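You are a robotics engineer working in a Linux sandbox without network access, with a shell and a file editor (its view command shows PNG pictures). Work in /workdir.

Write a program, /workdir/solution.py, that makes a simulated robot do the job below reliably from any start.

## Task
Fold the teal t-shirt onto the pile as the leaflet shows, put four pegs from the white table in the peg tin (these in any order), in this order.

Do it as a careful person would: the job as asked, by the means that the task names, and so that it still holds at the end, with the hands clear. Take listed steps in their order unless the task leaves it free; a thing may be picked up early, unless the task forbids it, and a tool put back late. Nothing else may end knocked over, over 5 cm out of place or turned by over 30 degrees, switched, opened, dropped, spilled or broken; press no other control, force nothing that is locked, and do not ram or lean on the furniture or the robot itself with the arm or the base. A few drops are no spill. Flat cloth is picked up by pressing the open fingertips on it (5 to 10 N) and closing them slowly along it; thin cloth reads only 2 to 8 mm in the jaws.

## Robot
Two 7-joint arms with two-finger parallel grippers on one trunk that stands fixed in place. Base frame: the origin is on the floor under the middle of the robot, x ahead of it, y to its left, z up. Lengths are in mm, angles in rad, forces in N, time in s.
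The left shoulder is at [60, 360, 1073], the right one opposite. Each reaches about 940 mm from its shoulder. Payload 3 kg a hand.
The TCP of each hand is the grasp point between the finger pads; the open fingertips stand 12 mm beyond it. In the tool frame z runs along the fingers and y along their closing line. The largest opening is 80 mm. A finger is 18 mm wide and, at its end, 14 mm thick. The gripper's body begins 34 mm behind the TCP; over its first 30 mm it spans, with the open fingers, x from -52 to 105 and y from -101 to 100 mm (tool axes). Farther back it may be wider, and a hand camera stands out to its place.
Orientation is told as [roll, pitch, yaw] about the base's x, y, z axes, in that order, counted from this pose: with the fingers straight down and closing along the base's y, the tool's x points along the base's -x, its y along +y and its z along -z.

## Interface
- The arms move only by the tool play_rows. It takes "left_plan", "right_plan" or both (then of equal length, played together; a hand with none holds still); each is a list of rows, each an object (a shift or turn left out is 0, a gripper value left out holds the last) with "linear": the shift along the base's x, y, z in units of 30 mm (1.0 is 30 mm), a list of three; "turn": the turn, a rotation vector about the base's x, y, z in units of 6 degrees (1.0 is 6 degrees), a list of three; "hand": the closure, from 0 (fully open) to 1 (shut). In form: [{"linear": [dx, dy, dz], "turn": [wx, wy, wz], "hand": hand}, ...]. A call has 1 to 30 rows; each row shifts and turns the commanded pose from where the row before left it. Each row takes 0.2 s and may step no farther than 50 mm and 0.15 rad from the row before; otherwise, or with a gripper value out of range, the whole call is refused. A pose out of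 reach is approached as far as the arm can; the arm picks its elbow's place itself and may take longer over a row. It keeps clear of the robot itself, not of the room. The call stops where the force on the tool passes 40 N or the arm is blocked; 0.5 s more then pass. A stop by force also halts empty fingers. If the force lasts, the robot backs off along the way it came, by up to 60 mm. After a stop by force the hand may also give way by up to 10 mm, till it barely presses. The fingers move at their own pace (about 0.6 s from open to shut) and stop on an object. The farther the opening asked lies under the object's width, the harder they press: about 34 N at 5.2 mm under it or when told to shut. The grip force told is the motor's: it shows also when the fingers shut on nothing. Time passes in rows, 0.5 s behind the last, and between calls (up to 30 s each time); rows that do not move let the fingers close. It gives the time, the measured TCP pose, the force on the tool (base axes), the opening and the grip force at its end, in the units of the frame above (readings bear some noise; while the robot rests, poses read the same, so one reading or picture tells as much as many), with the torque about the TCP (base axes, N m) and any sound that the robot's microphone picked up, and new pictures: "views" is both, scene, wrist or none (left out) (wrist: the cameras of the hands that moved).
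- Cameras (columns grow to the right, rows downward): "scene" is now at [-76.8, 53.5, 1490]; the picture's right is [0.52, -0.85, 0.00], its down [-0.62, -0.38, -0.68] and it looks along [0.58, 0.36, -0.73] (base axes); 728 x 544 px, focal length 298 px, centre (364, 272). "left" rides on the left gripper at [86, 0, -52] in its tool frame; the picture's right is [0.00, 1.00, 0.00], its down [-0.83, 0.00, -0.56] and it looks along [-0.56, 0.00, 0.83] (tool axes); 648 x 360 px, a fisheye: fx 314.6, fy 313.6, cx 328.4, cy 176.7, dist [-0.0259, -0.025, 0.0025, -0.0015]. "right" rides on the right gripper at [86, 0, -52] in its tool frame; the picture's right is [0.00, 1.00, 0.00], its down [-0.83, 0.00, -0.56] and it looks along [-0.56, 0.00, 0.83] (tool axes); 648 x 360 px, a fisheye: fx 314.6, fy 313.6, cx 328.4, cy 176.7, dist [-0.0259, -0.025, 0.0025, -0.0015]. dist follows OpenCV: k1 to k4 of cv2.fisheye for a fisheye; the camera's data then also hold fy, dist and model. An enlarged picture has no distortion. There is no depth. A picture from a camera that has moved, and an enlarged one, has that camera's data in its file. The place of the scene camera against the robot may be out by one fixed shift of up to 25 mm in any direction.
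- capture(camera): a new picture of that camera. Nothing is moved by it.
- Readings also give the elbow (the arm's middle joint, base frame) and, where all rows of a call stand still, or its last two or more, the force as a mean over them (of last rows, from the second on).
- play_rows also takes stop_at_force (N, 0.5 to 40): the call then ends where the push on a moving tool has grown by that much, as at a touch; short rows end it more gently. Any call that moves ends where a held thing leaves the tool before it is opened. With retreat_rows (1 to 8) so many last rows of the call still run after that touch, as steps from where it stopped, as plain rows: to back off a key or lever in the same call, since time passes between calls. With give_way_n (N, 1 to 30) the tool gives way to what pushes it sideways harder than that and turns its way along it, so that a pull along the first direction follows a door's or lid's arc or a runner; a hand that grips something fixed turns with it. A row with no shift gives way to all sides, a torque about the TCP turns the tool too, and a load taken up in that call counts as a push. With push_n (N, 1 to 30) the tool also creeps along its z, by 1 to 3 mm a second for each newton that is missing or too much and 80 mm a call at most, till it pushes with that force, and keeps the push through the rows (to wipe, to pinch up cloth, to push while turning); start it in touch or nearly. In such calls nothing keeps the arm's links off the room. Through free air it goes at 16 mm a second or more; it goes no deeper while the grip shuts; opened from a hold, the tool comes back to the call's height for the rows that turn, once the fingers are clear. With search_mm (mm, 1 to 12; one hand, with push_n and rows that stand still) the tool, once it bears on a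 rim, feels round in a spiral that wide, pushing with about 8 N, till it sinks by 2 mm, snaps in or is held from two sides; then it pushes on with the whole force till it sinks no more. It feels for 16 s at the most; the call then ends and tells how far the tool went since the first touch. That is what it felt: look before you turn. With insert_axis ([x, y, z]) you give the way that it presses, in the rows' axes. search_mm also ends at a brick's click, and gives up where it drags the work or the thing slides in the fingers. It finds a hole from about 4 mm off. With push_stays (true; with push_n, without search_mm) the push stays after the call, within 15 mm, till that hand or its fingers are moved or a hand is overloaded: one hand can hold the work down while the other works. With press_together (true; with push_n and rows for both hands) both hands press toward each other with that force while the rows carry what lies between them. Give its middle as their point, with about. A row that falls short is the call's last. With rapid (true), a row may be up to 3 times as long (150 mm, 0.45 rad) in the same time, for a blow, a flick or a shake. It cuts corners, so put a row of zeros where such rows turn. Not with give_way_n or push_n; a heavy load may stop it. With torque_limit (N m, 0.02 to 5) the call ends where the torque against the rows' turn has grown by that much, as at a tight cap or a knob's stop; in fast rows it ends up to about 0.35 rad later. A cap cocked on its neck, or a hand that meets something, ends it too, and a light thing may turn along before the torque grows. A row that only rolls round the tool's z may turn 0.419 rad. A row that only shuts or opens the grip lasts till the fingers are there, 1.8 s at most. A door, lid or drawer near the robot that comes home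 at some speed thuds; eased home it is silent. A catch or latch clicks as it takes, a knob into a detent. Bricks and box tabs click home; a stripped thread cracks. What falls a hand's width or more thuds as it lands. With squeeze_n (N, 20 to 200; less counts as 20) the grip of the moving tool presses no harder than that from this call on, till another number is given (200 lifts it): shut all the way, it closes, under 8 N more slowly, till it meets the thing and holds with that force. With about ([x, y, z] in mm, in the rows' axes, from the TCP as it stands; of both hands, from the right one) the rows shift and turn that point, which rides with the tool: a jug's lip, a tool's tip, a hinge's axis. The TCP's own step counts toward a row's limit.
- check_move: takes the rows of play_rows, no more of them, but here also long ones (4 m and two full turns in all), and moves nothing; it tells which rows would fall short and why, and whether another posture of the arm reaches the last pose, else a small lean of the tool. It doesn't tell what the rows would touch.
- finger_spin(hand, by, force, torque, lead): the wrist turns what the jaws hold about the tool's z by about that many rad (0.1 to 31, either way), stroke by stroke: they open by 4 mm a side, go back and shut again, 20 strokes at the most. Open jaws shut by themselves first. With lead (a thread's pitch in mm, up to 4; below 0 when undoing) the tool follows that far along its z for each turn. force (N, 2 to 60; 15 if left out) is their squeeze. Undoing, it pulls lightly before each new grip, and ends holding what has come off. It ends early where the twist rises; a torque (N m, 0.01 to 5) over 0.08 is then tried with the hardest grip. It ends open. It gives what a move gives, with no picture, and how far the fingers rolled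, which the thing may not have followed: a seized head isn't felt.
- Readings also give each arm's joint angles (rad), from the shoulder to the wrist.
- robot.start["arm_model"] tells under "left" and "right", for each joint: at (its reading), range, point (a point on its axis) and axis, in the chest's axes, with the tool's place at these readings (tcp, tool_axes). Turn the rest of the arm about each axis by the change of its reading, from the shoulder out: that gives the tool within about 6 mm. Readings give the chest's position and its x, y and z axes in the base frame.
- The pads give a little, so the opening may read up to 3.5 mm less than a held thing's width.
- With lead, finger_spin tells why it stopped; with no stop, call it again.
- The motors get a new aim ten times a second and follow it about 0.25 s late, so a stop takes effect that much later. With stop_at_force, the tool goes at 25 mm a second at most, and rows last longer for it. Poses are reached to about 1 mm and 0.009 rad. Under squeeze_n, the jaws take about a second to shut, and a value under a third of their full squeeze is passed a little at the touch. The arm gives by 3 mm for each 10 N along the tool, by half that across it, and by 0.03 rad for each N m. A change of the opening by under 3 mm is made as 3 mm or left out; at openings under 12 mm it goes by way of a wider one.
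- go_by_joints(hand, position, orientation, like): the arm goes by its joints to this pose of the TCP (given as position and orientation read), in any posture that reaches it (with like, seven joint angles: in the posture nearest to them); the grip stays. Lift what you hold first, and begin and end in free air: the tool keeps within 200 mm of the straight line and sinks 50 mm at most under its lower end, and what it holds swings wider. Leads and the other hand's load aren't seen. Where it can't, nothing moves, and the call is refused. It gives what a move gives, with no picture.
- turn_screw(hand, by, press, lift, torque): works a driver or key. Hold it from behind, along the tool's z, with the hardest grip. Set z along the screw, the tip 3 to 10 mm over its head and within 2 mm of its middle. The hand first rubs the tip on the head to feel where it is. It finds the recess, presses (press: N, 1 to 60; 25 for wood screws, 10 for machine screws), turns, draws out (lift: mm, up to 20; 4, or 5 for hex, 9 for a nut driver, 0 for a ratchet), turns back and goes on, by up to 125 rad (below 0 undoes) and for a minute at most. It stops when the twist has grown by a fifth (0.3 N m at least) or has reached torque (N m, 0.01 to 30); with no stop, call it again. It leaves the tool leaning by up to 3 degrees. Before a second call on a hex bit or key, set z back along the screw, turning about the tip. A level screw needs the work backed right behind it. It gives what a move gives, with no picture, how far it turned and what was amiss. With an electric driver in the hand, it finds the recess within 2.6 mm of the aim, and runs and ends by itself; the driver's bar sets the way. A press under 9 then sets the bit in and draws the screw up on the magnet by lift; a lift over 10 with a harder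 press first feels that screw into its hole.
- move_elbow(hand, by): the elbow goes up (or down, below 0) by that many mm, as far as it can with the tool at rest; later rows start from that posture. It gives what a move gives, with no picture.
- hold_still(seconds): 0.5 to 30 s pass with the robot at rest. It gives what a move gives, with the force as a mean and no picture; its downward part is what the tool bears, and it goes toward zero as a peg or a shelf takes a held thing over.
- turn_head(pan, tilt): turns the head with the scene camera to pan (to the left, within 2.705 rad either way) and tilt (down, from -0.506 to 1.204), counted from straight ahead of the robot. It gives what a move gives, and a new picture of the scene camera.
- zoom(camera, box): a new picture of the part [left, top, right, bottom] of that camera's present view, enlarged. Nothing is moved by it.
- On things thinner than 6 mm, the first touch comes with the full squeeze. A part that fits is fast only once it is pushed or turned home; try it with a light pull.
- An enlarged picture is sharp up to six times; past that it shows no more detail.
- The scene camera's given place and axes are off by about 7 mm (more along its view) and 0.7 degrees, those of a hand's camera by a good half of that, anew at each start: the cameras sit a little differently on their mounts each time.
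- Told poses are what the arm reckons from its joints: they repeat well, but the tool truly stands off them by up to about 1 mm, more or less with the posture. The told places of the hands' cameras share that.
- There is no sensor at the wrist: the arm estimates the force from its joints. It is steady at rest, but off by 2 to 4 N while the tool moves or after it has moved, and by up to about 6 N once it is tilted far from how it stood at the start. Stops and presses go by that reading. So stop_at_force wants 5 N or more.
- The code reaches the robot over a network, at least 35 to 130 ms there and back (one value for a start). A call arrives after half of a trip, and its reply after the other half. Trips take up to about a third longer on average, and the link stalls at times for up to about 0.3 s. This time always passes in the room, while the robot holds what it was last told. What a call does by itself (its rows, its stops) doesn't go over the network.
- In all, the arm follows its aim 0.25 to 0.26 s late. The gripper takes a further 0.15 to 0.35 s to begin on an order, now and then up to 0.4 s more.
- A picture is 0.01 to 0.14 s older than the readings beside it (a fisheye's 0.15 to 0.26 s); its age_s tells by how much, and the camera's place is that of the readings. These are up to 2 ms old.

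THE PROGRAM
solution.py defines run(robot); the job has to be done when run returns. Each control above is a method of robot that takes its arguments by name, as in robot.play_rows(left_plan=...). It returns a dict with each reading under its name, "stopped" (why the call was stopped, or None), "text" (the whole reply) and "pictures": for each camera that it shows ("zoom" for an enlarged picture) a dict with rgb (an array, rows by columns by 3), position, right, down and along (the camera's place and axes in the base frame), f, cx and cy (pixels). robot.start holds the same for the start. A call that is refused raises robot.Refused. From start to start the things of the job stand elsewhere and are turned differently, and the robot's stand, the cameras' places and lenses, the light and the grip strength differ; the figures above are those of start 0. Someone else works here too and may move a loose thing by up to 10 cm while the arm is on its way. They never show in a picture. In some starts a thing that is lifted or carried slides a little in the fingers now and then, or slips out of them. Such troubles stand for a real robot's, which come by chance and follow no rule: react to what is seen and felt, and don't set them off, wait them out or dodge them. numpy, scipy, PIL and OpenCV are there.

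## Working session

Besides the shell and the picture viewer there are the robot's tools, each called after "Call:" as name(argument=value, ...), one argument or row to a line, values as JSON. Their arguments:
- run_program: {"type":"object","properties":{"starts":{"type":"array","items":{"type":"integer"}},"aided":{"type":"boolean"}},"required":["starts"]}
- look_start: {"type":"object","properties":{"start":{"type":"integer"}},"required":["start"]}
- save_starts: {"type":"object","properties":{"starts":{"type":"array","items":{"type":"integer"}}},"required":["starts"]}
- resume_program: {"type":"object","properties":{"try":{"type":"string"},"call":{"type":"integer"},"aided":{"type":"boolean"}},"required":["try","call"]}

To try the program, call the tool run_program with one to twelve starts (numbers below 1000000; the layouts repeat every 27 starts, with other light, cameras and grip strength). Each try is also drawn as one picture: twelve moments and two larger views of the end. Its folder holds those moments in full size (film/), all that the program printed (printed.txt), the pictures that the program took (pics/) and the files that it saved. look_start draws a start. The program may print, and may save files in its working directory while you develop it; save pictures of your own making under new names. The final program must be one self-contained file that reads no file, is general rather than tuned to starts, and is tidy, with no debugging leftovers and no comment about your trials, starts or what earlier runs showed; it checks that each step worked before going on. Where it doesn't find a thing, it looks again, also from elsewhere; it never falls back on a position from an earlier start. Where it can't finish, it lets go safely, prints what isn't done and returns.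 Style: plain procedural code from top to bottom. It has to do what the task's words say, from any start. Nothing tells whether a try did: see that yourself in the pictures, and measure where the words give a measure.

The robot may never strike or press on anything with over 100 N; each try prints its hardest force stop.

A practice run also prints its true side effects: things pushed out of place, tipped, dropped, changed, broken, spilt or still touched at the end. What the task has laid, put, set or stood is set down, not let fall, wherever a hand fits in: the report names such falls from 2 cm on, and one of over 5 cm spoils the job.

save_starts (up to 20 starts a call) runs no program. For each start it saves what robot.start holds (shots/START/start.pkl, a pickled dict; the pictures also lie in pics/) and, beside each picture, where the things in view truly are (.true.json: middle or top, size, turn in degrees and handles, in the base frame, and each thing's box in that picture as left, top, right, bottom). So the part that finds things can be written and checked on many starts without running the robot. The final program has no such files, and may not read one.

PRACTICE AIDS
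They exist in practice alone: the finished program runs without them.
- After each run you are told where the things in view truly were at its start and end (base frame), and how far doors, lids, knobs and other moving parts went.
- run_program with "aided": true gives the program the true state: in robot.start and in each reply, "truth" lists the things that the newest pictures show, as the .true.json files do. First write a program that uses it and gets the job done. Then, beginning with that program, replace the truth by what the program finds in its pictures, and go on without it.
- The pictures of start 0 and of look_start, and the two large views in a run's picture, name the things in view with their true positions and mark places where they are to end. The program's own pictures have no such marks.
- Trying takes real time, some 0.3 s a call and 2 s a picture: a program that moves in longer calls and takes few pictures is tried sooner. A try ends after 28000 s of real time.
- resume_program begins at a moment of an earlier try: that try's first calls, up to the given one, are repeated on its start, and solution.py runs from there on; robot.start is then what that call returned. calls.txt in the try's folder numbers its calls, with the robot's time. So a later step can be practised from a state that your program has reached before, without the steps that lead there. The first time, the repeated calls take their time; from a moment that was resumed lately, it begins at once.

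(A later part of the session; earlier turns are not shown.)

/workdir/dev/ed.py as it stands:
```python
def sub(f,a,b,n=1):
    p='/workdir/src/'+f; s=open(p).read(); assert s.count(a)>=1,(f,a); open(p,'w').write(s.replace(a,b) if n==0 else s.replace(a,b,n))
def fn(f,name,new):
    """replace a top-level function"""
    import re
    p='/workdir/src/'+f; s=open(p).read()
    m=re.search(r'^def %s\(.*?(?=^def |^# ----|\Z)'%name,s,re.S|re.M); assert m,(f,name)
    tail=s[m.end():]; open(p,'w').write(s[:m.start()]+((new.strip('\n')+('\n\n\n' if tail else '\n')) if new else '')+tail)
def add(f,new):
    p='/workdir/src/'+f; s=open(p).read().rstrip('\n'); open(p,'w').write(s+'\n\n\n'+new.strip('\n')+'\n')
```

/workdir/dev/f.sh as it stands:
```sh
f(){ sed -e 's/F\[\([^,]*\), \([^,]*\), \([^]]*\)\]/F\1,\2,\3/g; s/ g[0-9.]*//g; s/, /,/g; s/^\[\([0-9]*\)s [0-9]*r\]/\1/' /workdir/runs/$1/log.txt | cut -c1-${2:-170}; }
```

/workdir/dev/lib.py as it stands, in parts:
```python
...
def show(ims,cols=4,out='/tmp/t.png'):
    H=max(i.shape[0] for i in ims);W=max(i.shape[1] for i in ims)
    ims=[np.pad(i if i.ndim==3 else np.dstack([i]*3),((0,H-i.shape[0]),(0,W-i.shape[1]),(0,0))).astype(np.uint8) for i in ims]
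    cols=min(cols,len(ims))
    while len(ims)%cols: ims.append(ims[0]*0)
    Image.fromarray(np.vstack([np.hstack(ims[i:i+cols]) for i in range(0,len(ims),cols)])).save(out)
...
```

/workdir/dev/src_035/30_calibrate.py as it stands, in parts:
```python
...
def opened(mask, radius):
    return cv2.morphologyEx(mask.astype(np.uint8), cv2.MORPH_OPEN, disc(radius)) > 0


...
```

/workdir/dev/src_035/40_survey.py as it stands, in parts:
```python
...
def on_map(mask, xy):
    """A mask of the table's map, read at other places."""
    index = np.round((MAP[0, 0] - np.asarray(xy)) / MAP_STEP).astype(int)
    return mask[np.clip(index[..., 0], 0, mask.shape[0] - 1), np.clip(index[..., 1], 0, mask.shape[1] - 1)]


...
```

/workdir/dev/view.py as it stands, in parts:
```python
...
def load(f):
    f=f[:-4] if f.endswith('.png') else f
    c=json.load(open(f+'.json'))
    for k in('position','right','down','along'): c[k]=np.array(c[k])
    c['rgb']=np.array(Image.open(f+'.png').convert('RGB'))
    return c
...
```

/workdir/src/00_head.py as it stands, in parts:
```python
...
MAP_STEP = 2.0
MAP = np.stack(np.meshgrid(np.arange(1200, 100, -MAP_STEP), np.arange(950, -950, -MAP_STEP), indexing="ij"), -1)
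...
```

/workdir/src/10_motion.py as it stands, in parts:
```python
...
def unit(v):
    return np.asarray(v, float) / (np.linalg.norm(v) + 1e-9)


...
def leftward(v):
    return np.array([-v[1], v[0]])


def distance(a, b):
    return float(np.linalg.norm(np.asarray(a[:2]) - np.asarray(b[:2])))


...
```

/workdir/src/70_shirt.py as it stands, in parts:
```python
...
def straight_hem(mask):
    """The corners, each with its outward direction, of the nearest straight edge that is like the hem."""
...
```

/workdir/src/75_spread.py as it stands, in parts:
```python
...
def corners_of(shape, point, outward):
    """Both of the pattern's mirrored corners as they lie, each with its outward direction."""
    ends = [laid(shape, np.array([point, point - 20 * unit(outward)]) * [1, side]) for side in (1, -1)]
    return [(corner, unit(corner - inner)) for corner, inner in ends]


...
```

View /tmp/t.png

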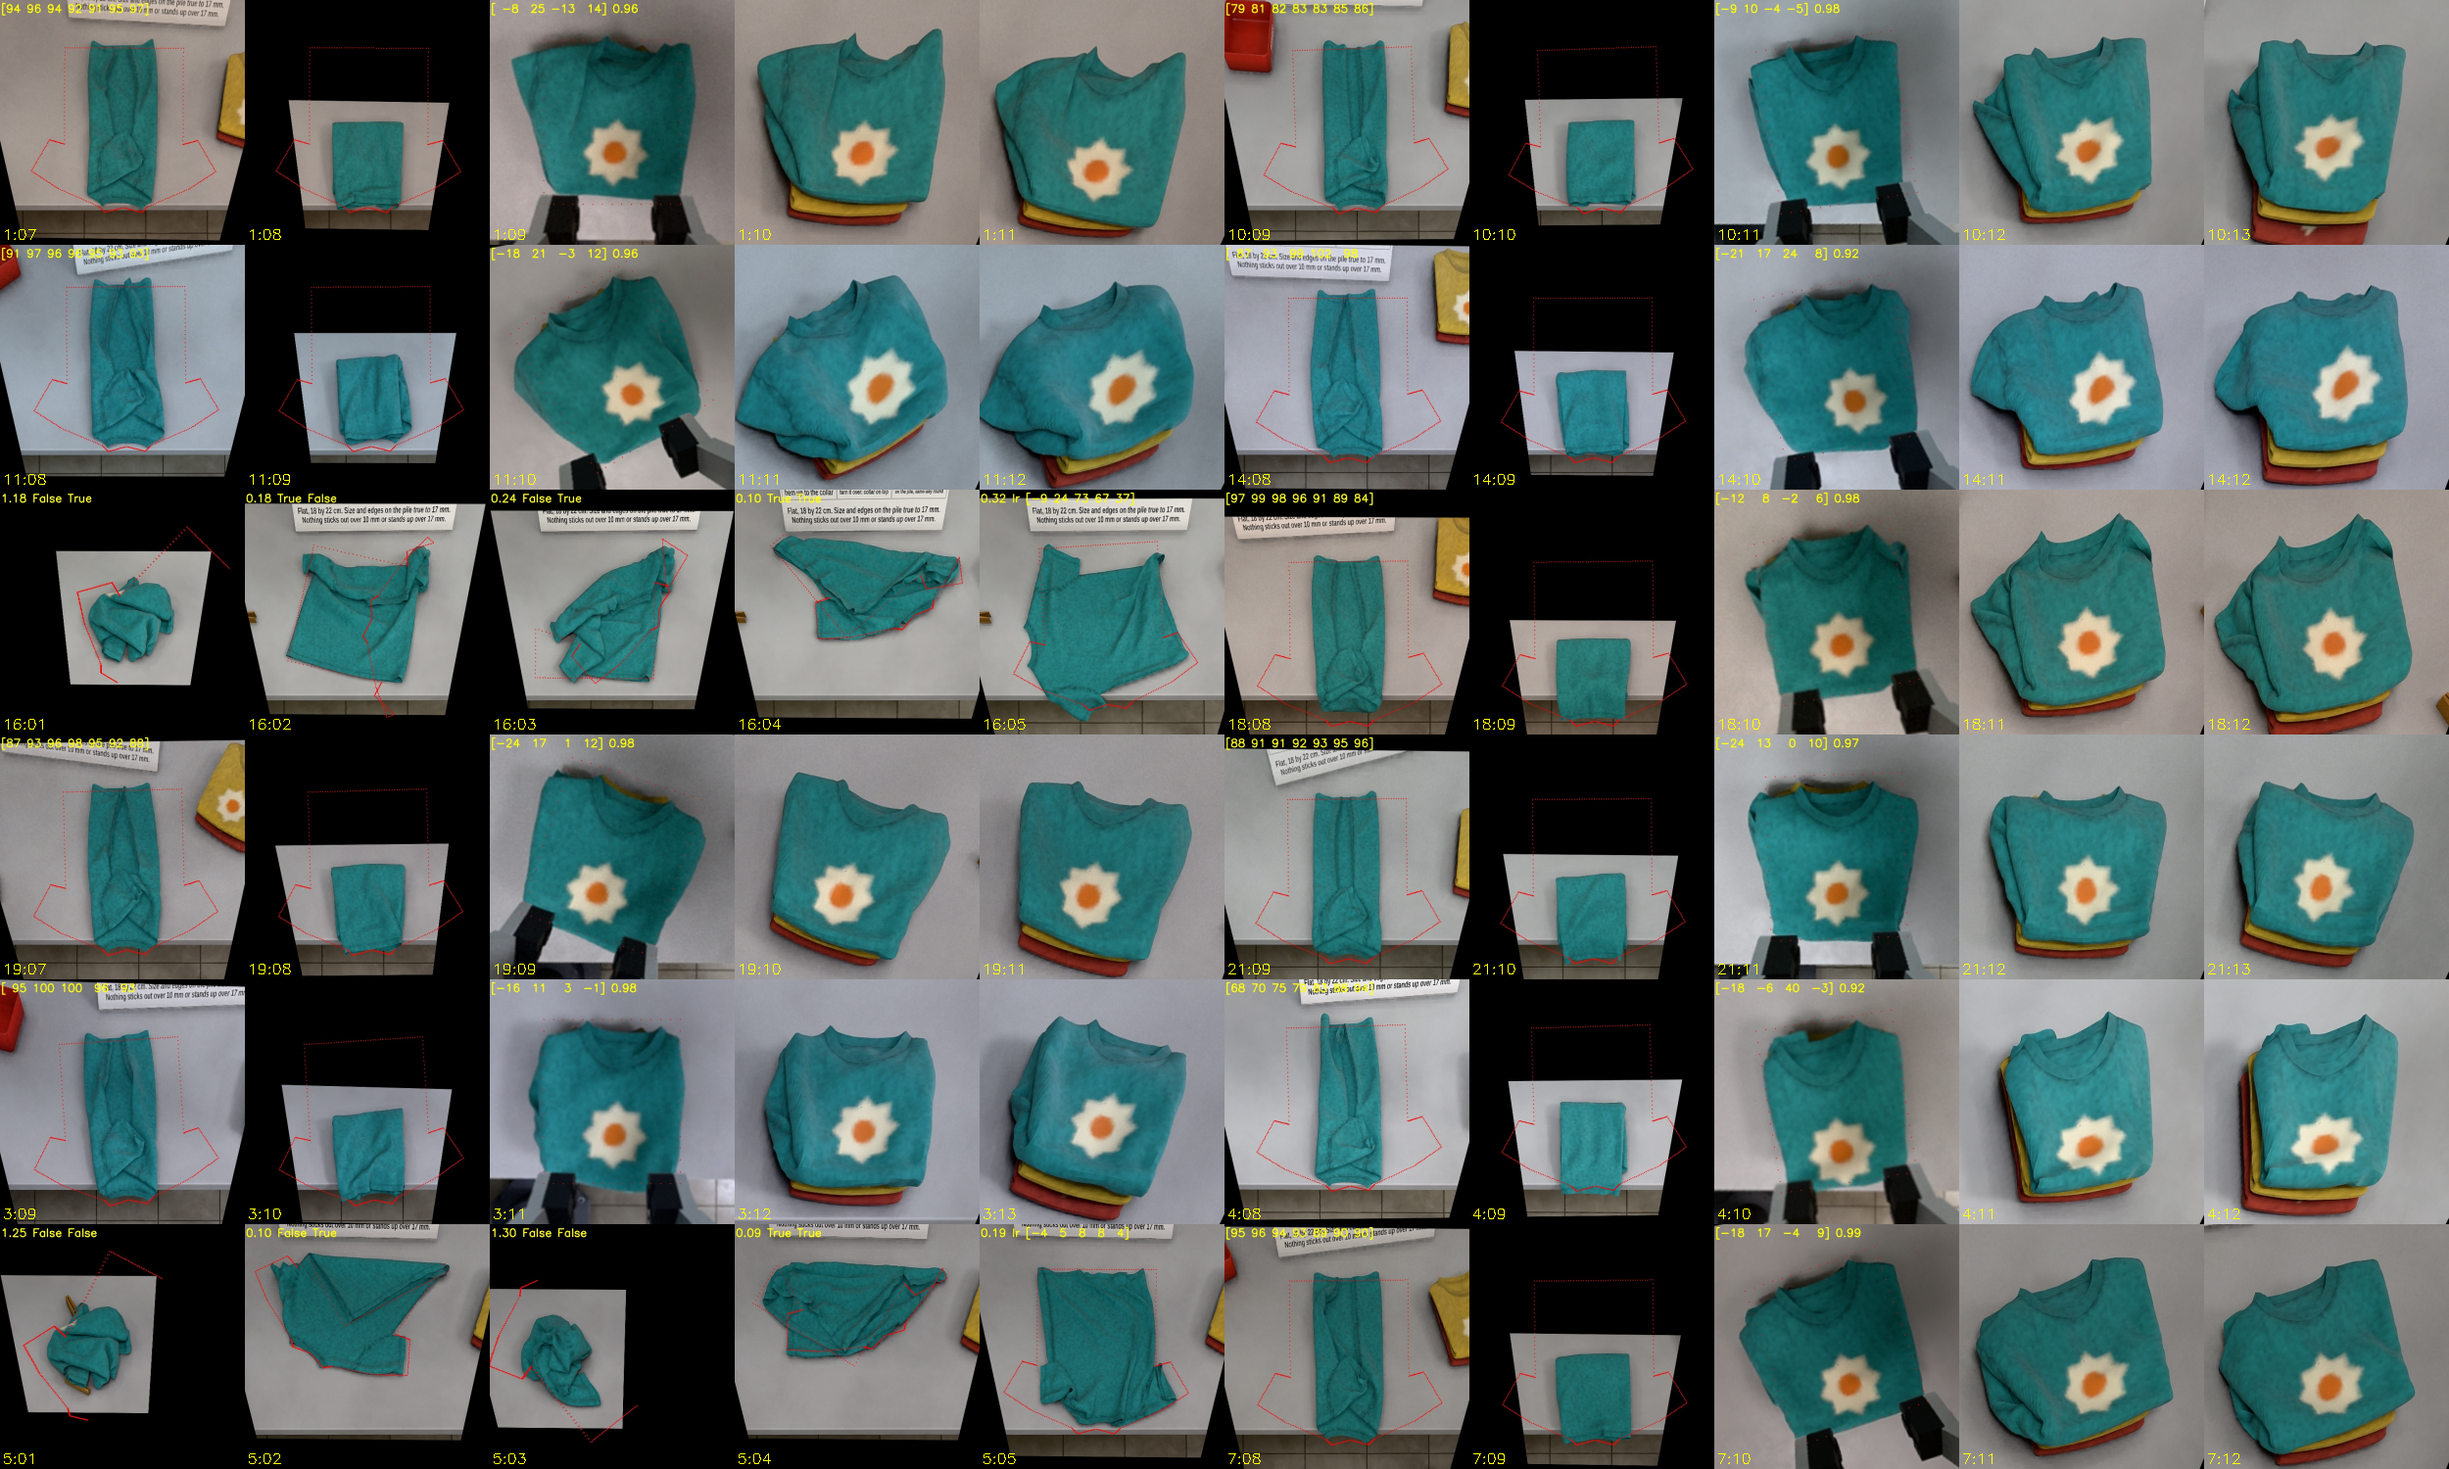

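View /workdir/runs/037_start4/film.png

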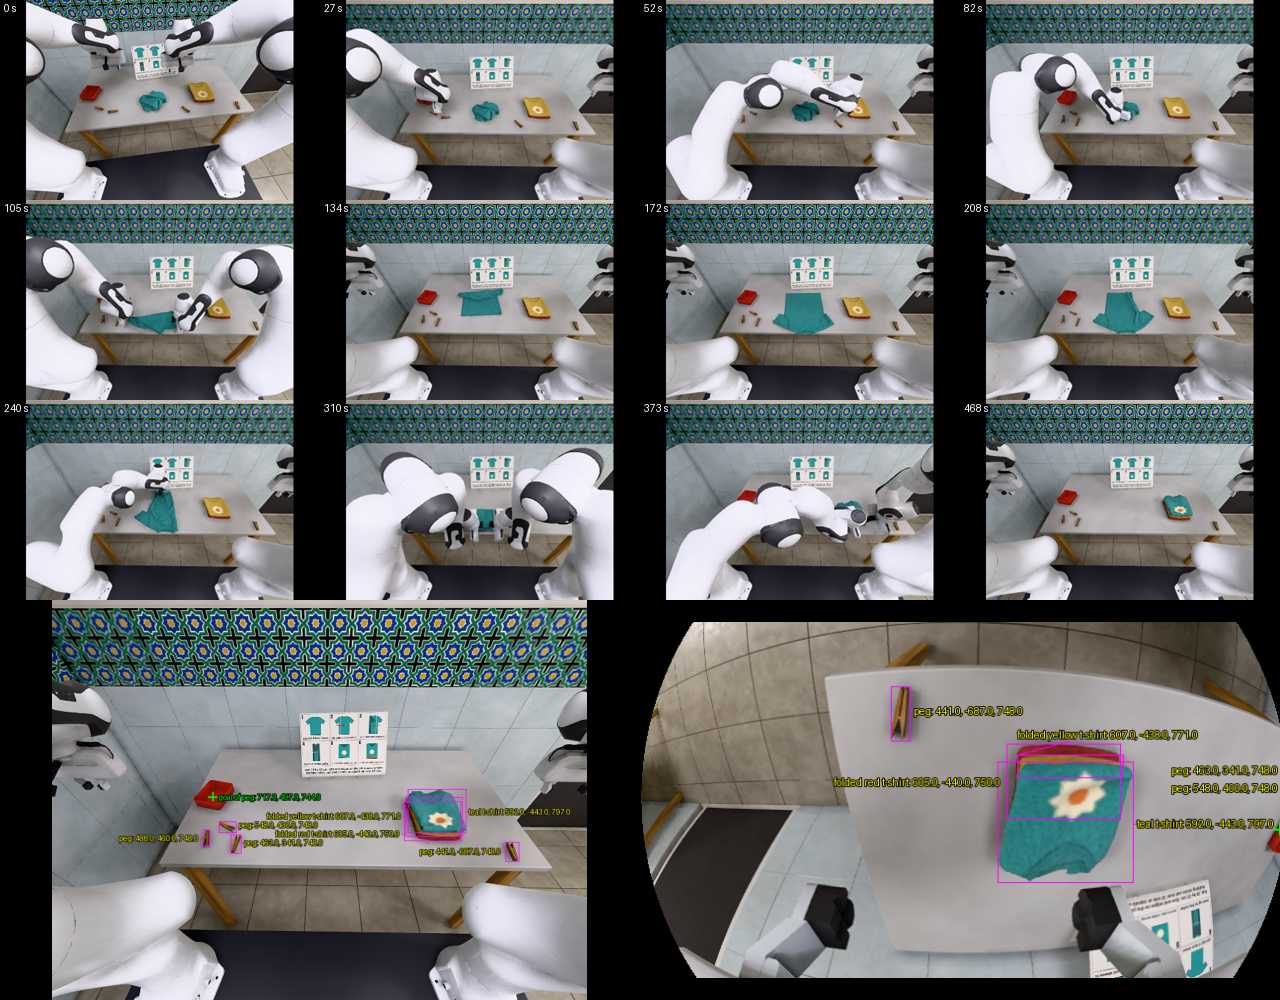

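```bash
cd /workdir; . dev/f.sh; for s in 1 3 4 7 10 11 14 18 19 21; do echo "== $s $(f 037_start$s 200 | grep -m1 stroke | cut -d' ' -f2-)"; f 037_start$s 400 | grep -E "flap|width|NOTE.*\] \[[0-9,]*\] \{" | sed -e "s/{'own.*//; s/NOTE [0-9]* \[[^]]*\]//" | cut -d' ' -f2- | tr '\n' ';'; echo; done; cat runs/037_start4/printed.txt | tail -20; python3 - <<E
import json,glob
for f in sorted(glob.glob('/workdir/shots/4/**/*.true.json',recursive=True))[:1]: print(open(f).read()[:2500])
E
```

```text
== 1 {'stroke': 0,'hem': 12,'sleeve': (320,10),'speed': 22}
flap 58.9 9.4; [91,95,113,176,216,204,150] ;flap 123.8 295.6; [91,91,91,90,90,88,86] ;flap 57.4 3.5; [96,112,132,194,237,219,139] ;flap 142.4 295.9; [94,96,94,92,91,95,97] ;width [180,184,186,186,184,184,180,180,180,182,182,179,178];
== 3 {'stroke': 1,'hem': 12,'sleeve': (300,15),'speed': 22}
flap 57.4 15.2; [92,93,109,174,235,212,144] ;flap 133.9 289.2; [92,94,93,91,88,86,84] ;flap 60.8 10.1; [94,102,122,188,234,212,136] ;flap 138.2 296.7; [95,100,100,96,93,90,84] ;width [184,188,191,191,191,189,184,180,177,175,172,168,164];
== 4 {'stroke': 0,'hem': 0,'sleeve': (335,0),'speed': 22}
flap 60.5 13.4; [84,86,104,170,232,209,150] ;flap 130.2 292.9; [85,88,89,89,87,93,93] ;flap 57.8 4.6; [84,100,121,189,241,208,129] ;flap 140.2 284.2; [68,70,75,79,83,88,94] ;width [146,152,154,160,162,166,166,168,168,174,176,178,178];
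== 7 {'stroke': 0,'hem': 12,'sleeve': (300,15),'speed': 48}
flap 57.1 17.8; [92,92,105,176,234,211,149] ;flap 133.3 293.7; [92,92,91,89,90,91,89] ;flap 57.7 11.6; [95,120,138,197,243,208,130] ;flap 138.8 287.8; [95,96,94,93,89,90,90] ;width [182,184,184,185,184,184,182,181,180,180,178,176,172];
== 10 {'stroke': 1,'hem': 12,'sleeve': (335,0),'speed': 48}
flap 63.3 22.1; [97,95,106,172,234,209,151] ;flap 132.7 296.9; [91,91,89,85,83,87,85] ;flap 47.9 9.9; [89,103,119,181,223,222,138] ;flap 134.8 303.9; [79,81,82,83,83,85,86] ;width [168,169,170,171,170,169,169,168,167,166,170,171,168];
== 11 {'stroke': 0,'hem': 0,'sleeve': (320,10),'speed': 48}
flap 68.0 19.9; [76,76,91,167,225,196,136] ;flap 121.4 284.2; [76,78,77,79,92,100,104] ;flap 54.2 5.5; [91,99,118,182,227,211,133] ;flap 136.0 296.0; [91,97,96,96,95,93,93] ;width [164,170,172,174,172,172,176,178,186,190,192,192,194];
== 14 {'stroke': 1,'hem': 0,'sleeve': (300,15),'speed': 48}
flap 61.7 19.5; [80,82,98,177,227,193,138] ;flap 124.6 270.1; [80,84,86,85,83,91,92] ;flap 59.8 7.7; [85,91,103,174,224,206,127] ;flap 128.1 295.4; [87,93,99,102,98,94,89] ;width [164,170,174,180,184,188,188,186,182,184,184,182,179];
== 18 {'stroke': 1,'hem': 12,'sleeve': (320,10),'speed': 22}
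flap 62.4 11.9; [97,100,109,125,228,220,165] ;flap 132.5 301.4; [97,100,100,97,94,90,87] ;flap 57.2 10.7; [95,103,124,182,233,219,146] ;flap 137.0 299.5; [97,99,98,96,91,89,84] ;width [186,190,194,194,194,192,192,188,184,180,180,175,170];
== 19 {'stroke': 0,'hem': 0,'sleeve': (300,15),'speed': 22}
flap 55.2 13.8; [82,87,103,167,230,207,147] ;flap 128.7 293.5; [84,89,93,95,94,97,91] ;flap 59.9 10.3; [85,91,108,180,232,207,130] ;flap 135.2 291.5; [87,93,96,98,95,92,88] ;width [168,176,180,184,188,190,192,190,188,186,186,182,174];
== 21 {'stroke': 1,'hem': 0,'sleeve': (335,0),'speed': 22}
flap 57.8 14.1; [91,94,100,167,230,208,150] ;flap 130.1 291.0; [85,86,88,87,85,88,91] ;flap 55.3 7.7; [88,99,119,184,233,211,143] ;flap 133.6 295.8; [88,91,91,92,93,95,96] ;width [172,176,176,176,178,178,178,178,176,176,182,186,184];
{"time_s": 0.0, "things": [{"name": "teal t-shirt", "centre": [570.0, -30.0, 763.0], "corners": [[683.0, -28.0, 741.0], [585.0, 89.0, 759.0], [468.0, 17.0, 751.0], [553.0, -135.0, 741.0]], "top_z": 808.0, "own_corners": [[540.0, -24.0, 751.0], [525.0, -39.0, 741.0], [594.0, -95.0, 741.0], [504.0, 52.0, 741.0]], "lies_open": 0.22, "neck": [629.0, -10.0, 742.0], "box": [45, -75, 225, 125]}, {"name": "peg", "centre": [548.0, 400.0, 748.0], "size": [74.0, 18.0, 16.0], "yaw": -118.0, "tilt": 0, "foot_top_z": [740.0, 756.0], "box": [443, -27, 505, 24]}, {"name": "peg tin inside", "top": [717.0, 497.0, 744.0], "size": [124.0, 104.0], "yaw": 167.0}, {"name": "peg", "centre": [441.0, -687.0, 748.0], "size": [74.0, 18.0, 16.0], "yaw": -12.0, "tilt": 0, "foot_top_z": [740.0, 756.0]}, {"name": "peg", "centre": [453.0, -266.0, 748.0], "size": [74.0, 18.0, 16.0], "yaw": -146.0, "tilt": 0, "foot_top_z": [740.0, 756.0], "box": [23, -6, 47, 31]}, {"name": "peg", "centre": [504.0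, 290.0, 748.0], "size": [74.0, 18.0, 16.0], "yaw": 93.0, "tilt": 0, "foot_top_z": [740.0, 756.0], "box": [348, -62, 423, -38]}, {"name": "folded yellow t-shirt", "centre": [620.0, -441.0, 771.0], "size": [189.0, 229.0, 21.0], "yaw": -90.0, "tilt": 0, "foot_top_z": [761.0, 782.0], "box": [-2, 67, 35, 161]}, {"name": "folded red t-shirt", "centre": [619.0, -451.0, 750.0], "size": [189.0, 229.0, 21.0], "yaw": -93.0, "tilt": 0, "foot_top_z": [738.0, 762.0], "box": [-2, 44, 44, 155]}, {"name": "peg tin", "centre": [717.0, 497.0, 762.0], "size": [140.0, 120.0, 45.0], "yaw": 167.0, "tilt": 0, "foot_top_z": [740.0, 785.0], "box": [462, 70, 577, 196]}]}
```

```bash
cd /workdir; cat dev/t_hem.py; cat dev/lib.py; cat dev/layouts.py | head -40; ls shots | head -40
```

```text
from lib import *
res={}
for f in sorted(glob.glob('/workdir/runs/03[2-9]_*/note*.pkl')+glob.glob('/workdir/runs/04*/note*.pkl')):
    d=pickle.load(open(f,'rb')); a=d['a']
    if not(len(a)==4 and isinstance(a[2],(bool,np.bool_)) and isinstance(a[3],(bool,np.bool_))) or not d['t']: continue
    mask=np.unpackbits(d['mask'])[:MAP[...,0].size].reshape(MAP.shape[:2])>0
    C=np.array(d['t']['own_corners'])[:2,:2]
    def err(h): P=np.array([c[0] for c in h]); return min(np.linalg.norm(P-C,axis=1).max(),np.linalg.norm(P[::-1]-C,axis=1).max())
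    h=straight_hem(mask); old=corners_of(a[0],np.array([0,160]),[-1,1]) if a[1]<0.25 and a[2] else None
    k=tuple('none' if x is None else 'ok' if err(x)<45 else 'BAD' for x in(h,old))
    res.setdefault(k,[]).append(f.split('runs/')[1][:-4].replace('_start',':').replace('/note','.'))
for k,v in res.items(): print(k,len(v),v if k not in(('ok','ok'),('none','none')) else '')
import glob,pickle,json,re,sys
src=''.join(open(f).read() for f in sorted(glob.glob('/workdir/src/[0-8]*.py')))
exec(compile(src,'parts','exec'),globals())
from PIL import Image
def zero(): state['mounts']={c:np.zeros(6) for c in('scene','left','right')}
def loadsv(s):
    d=pickle.load(open(sorted(glob.glob(f'/workdir/runs/0[23][0-9]_start{s}/data.pkl'))[0],'rb'))
    for c in d['shots']: c['rgb']=cv2.imdecode(c.pop('png'),1)
    return d
def things(s):
    th={}
    for f in glob.glob(f'/workdir/shots/{s%27}/pics/*.true.json'):
        for t in json.load(open(f))['things']: th[(t['name'],tuple(t.get('centre',t.get('top'))))]=t
    return list(th.values())
def show(ims,cols=4,out='/tmp/t.png'):
    H=max(i.shape[0] for i in ims);W=max(i.shape[1] for i in ims)
    ims=[np.pad(i if i.ndim==3 else np.dstack([i]*3),((0,H-i.shape[0]),(0,W-i.shape[1]),(0,0))).astype(np.uint8) for i in ims]
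    cols=min(cols,len(ims))
    while len(ims)%cols: ims.append(ims[0]*0)
    Image.fromarray(np.vstack([np.hstack(ims[i:i+cols]) for i in range(0,len(ims),cols)])).save(out)
zero()
import json,glob,numpy as np,cv2
from view import load
from xlib import project
ims=[]
S=5.0
for s in range(27):
    th={}
    for f in glob.glob(f'/workdir/shots/{s}/pics/*.true.json'):
        for t in json.load(open(f))['things']: th[(t['name'],tuple(t.get('centre',t.get('top'))))]=t
    c=load(glob.glob(f'/workdir/shots/{s}/pics/*scene.png')[0])
    x1,y1=1150,900
    X,Y=np.meshgrid(np.arange(x1,100,-S),np.arange(y1,-900,-S),indexing='ij')
    u=project(c,np.stack([X,Y,np.full_like(X,740.)],-1)).astype(np.float32)
    im=cv2.remap(c['rgb'],u[...,0],u[...,1],cv2.INTER_LINEAR)//2+60
    P=lambda p:(int((y1-p[1])/S),int((x1-p[0])/S))
    for sg in(1,-1): cv2.circle(im,P((60,360*sg)),int(795/S),(255,255,255),1)
    cv2.line(im,P((100,0)),P((1150,0)),(0,0,0),1)
    row=[s]
    for (n,cn),t in th.items():
        if n=='teal t-shirt': cv2.circle(im,P(cn),int(120/S),(0,255,255),1); row.append(('sh',cn[:2])); continue
        a=np.radians(t['yaw']); e1=np.array([np.cos(a),np.sin(a)]); e2=np.array([-e1[1],e1[0]]); w,h=t['size'][:2]
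        pts=np.array([P(np.array(cn[:2])+i*e1*w/2+j*e2*h/2) for i,j in((1,1),(1,-1),(-1,-1),(-1,1))])
        col={'peg':(255,128,0),'leaflet':(0,0,255)}.get(n,(255,255,0) if 'yellow' in n else (255,0,0))
        cv2.polylines(im,[pts],True,col,1)
    cv2.putText(im,str(s),(3,18),0,0.7,(0,255,0),2)
    ims.append(im)
while len(ims)%4: ims.append(ims[0]*0)
cv2.imwrite('/tmp/t.png',np.vstack([np.hstack(ims[i:i+4]) for i in range(0,len(ims),4)])[...,::-1])
0
1
10
11
12
13
14
15
16
17
18
19
2
20
21
22
23
24
25
26
3
4
5
6
7
8
9
```

```bash
cd /workdir/dev; python3 t_hem.py; cat > t_hem2.py <<'E'
from lib import *
ims=[]
for f in sorted(glob.glob('/workdir/runs/03[2-9]_*/note*.pkl')+glob.glob('/workdir/runs/04*/note*.pkl')):
    d=pickle.load(open(f,'rb')); a=d['a']
    if not(len(a)==4 and isinstance(a[2],(bool,np.bool_)) and isinstance(a[3],(bool,np.bool_))) or not d['t']: continue
    mask=np.unpackbits(d['mask'])[:MAP[...,0].size].reshape(MAP.shape[:2])>0
    C=np.array(d['t']['own_corners'])[:,:2]
    def err(h): P=np.array([c[0] for c in h]); return min(np.linalg.norm(P-C[:2],axis=1).max(),np.linalg.norm(P[::-1]-C[:2],axis=1).max())
    h=straight_hem(mask); old=corners_of(a[0],np.array([0,160]),[-1,1]) if a[1]<0.25 and a[2] else None
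    k=tuple('none' if x is None else 'ok' if err(x)<45 else 'BAD' for x in(h,old))
    if k[0]=='ok' or (k==('none','none') and mask.sum()*4<60000): continue
    im=cv2.imread(f[:-3]+'jpg')[...,::-1].copy(); xy0=np.array([d['edge'][0]+220+330,d['hem'][1]+330]); P=lambda q:tuple(((xy0-q)/1.1)[::-1].astype(int).tolist())
    for i,c in enumerate(C): cv2.circle(im,P(c),9,(255,255,0) if i<2 else (255,0,255),-1)
    for c in old or []: cv2.circle(im,P(c[0]),14,(255,0,0),3)
    cv2.putText(im,k[1]+' '+f.split('runs/0')[1][:-4].replace('_start',':').replace('/note','.'),(2,590),0,1.3,(255,255,0),3)
    ims.append((k,cv2.resize(im,(220,220),interpolation=cv2.INTER_AREA)))
ims.sort(key=lambda t:t[0]); print(len(ims)); show([i for k,i in ims],9)
E
python3 t_hem2.py
```

```text
('none', 'none') 86 
('ok', 'ok') 33 
('none', 'ok') 28 ['032:17.03', '032:19.02', '032:21.02', '032:24.02', '032:7.02', '033:1.02', '033:14.02', '033:16.03', '033:17.02', '033:17.03', '033:18.02', '033:19.02', '033:3.02', '034:10.02', '034:14.02', '034:17.02', '034:18.02', '034:19.02', '036:1.02', '036:14.02', '036:16.02', '036:18.02', '036:19.02', '037:1.02', '037:14.02', '037:16.04', '037:18.02', '037:7.02']
('none', 'BAD') 6 ['034:17.03', '034:17.05', '034:5.02', '034:5.03', '037:16.02', '037:5.04']
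('ok', 'none') 8 ['036:1.05', '036:1.09', '036:16.05', '036:16.09', '036:19.05', '036:21.09', '036:7.04', '036:7.08']
53
```

View /tmp/t.png

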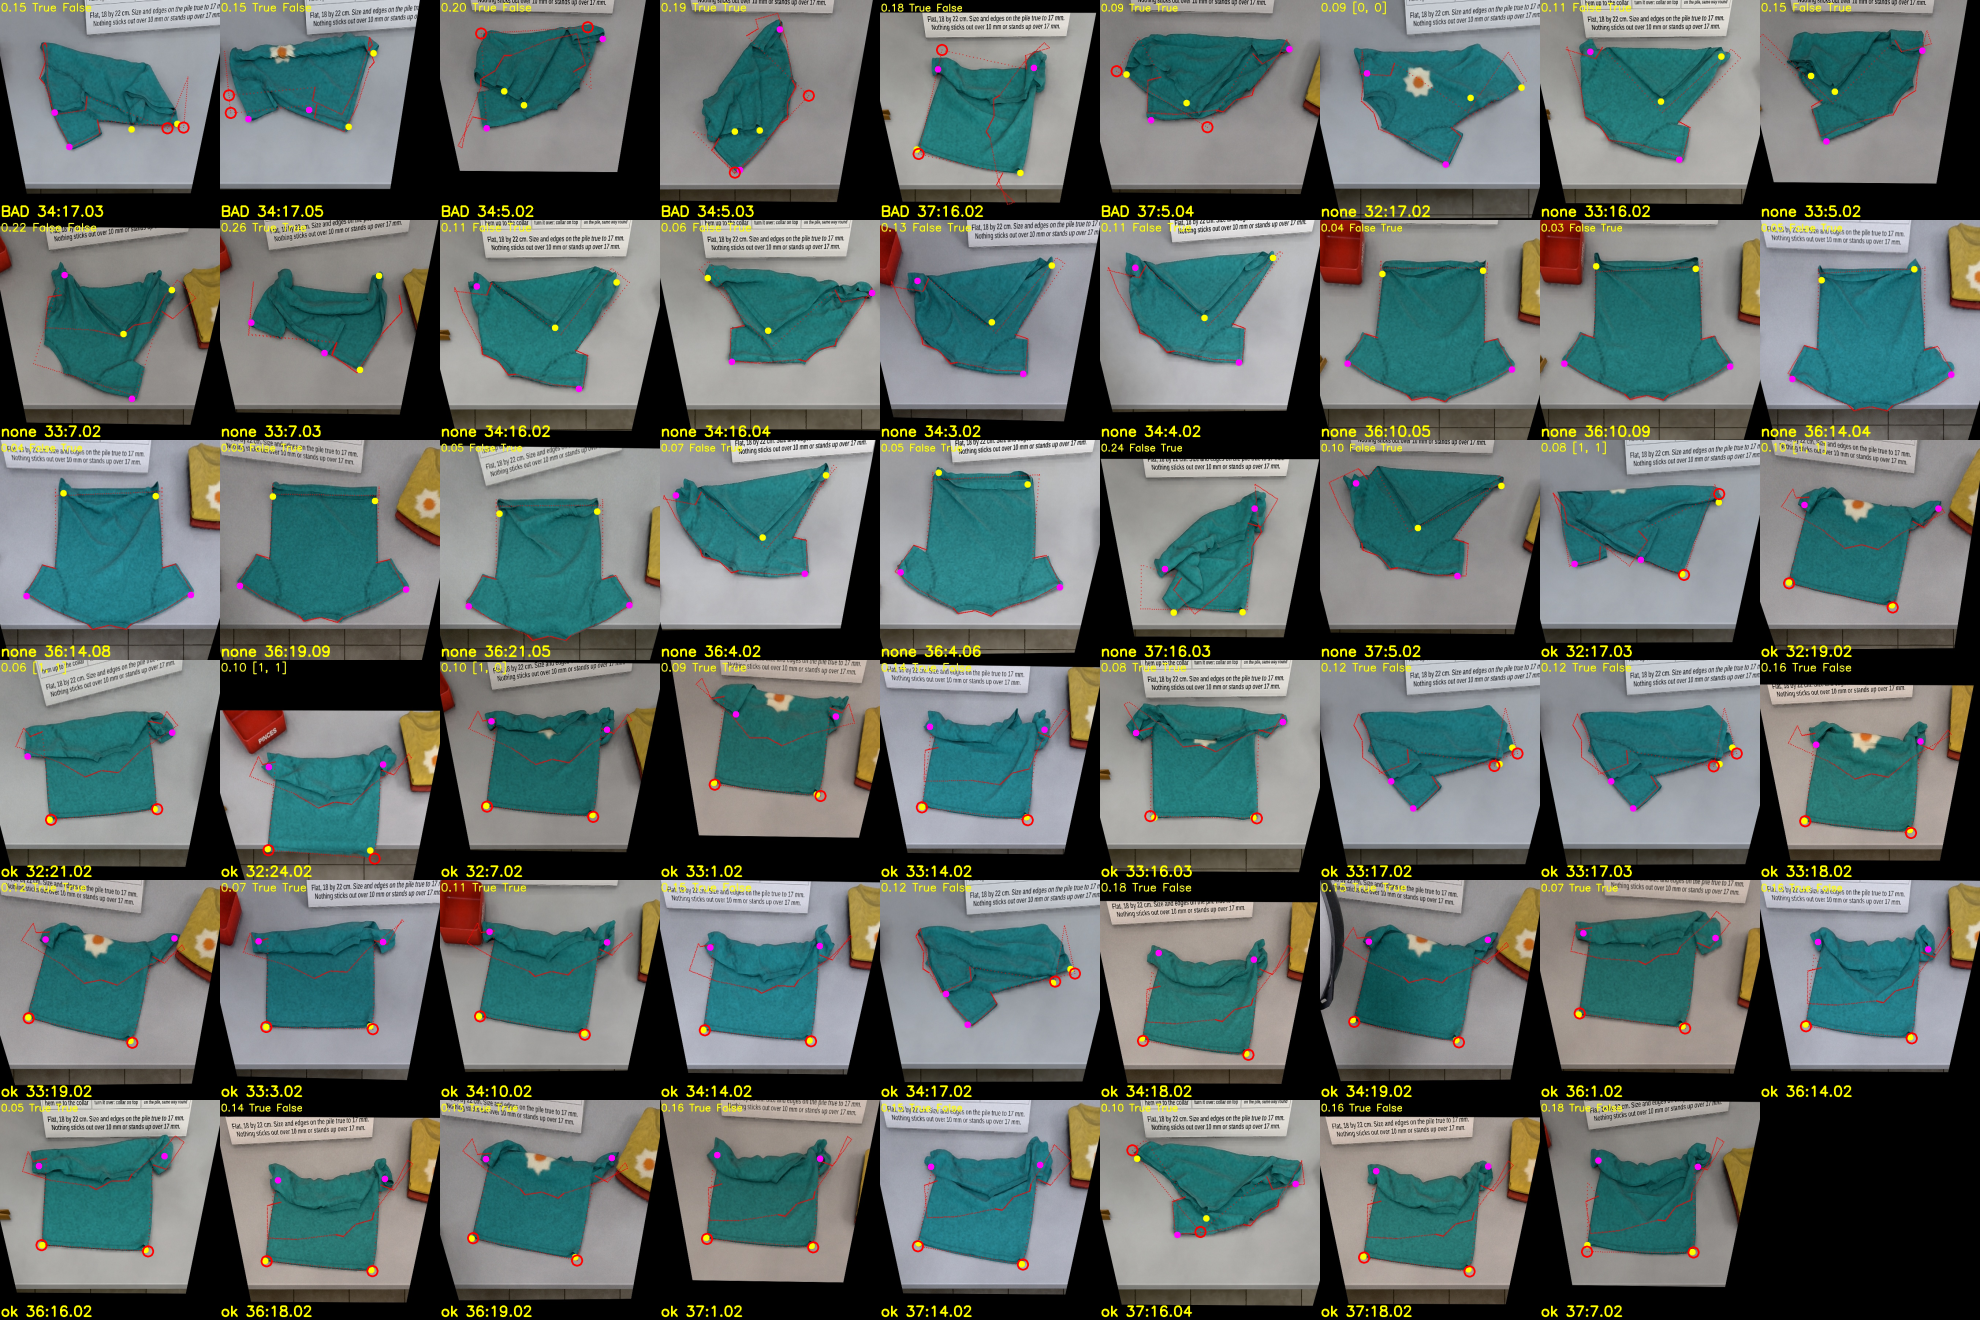

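```bash
cd /workdir/dev; cp -r ../src src_037; python3 - <<'E'
from ed import *
fn('70_shirt.py','straight_hem','''
def straight_hem(mask):
    """The corners, each with its outward direction, of the nearest square end that is as wide as the hem."""
    outline = max(cv2.findContours(opened(mask, 3).astype(np.uint8), cv2.RETR_EXTERNAL, cv2.CHAIN_APPROX_NONE)[0], key=len)
    columns, rows = cv2.approxPolyDP(outline, 6 / MAP_STEP, True)[:, 0].T
    inside = [(along, depth) for along in range(-125, 126, 25) for depth in (18, 50, 90)]
    outside = [(along, -26) for along in range(-150, 151, 25)] + [(along, depth) for along in (-185, 185) for depth in (0, 45, 90)]
    found = []
    for a in MAP[rows, columns]:
        for b in MAP[rows, columns]:
            axes = np.array([unit(b - a), leftward(unit(b - a))])
            if (275 < distance(a, b) < 335 and on_map(mask, (a + b) / 2 + inside @ axes).all()
                    and not on_map(mask, (a + b) / 2 + outside @ axes).any()):
                found.append((a[0] + b[0] - 4 * distance(a, b), [(a, unit([-1, -1] @ axes)), (b, unit([1, -1] @ axes))]))
    return min(found, key=lambda end: end[0])[1] if found else None
''')
E
python3 t_hem.py
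```

```text
('none', 'none') 80 
('ok', 'ok') 56 
('none', 'ok') 4 ['032:17.03', '033:17.02', '033:17.03', '037:16.04']
('BAD', 'none') 1 ['032:2.04']
('BAD', 'ok') 1 ['034:17.02']
('none', 'BAD') 5 ['034:17.03', '034:17.05', '034:5.02', '034:5.03', '037:5.04']
('ok', 'none') 13 ['036:1.05', '036:1.09', '036:10.05', '036:10.09', '036:14.04', '036:16.05', '036:16.09', '036:19.05', '036:19.09', '036:21.05', '036:21.09', '036:7.04', '036:7.08']
('ok', 'BAD') 1 ['037:16.02']
```

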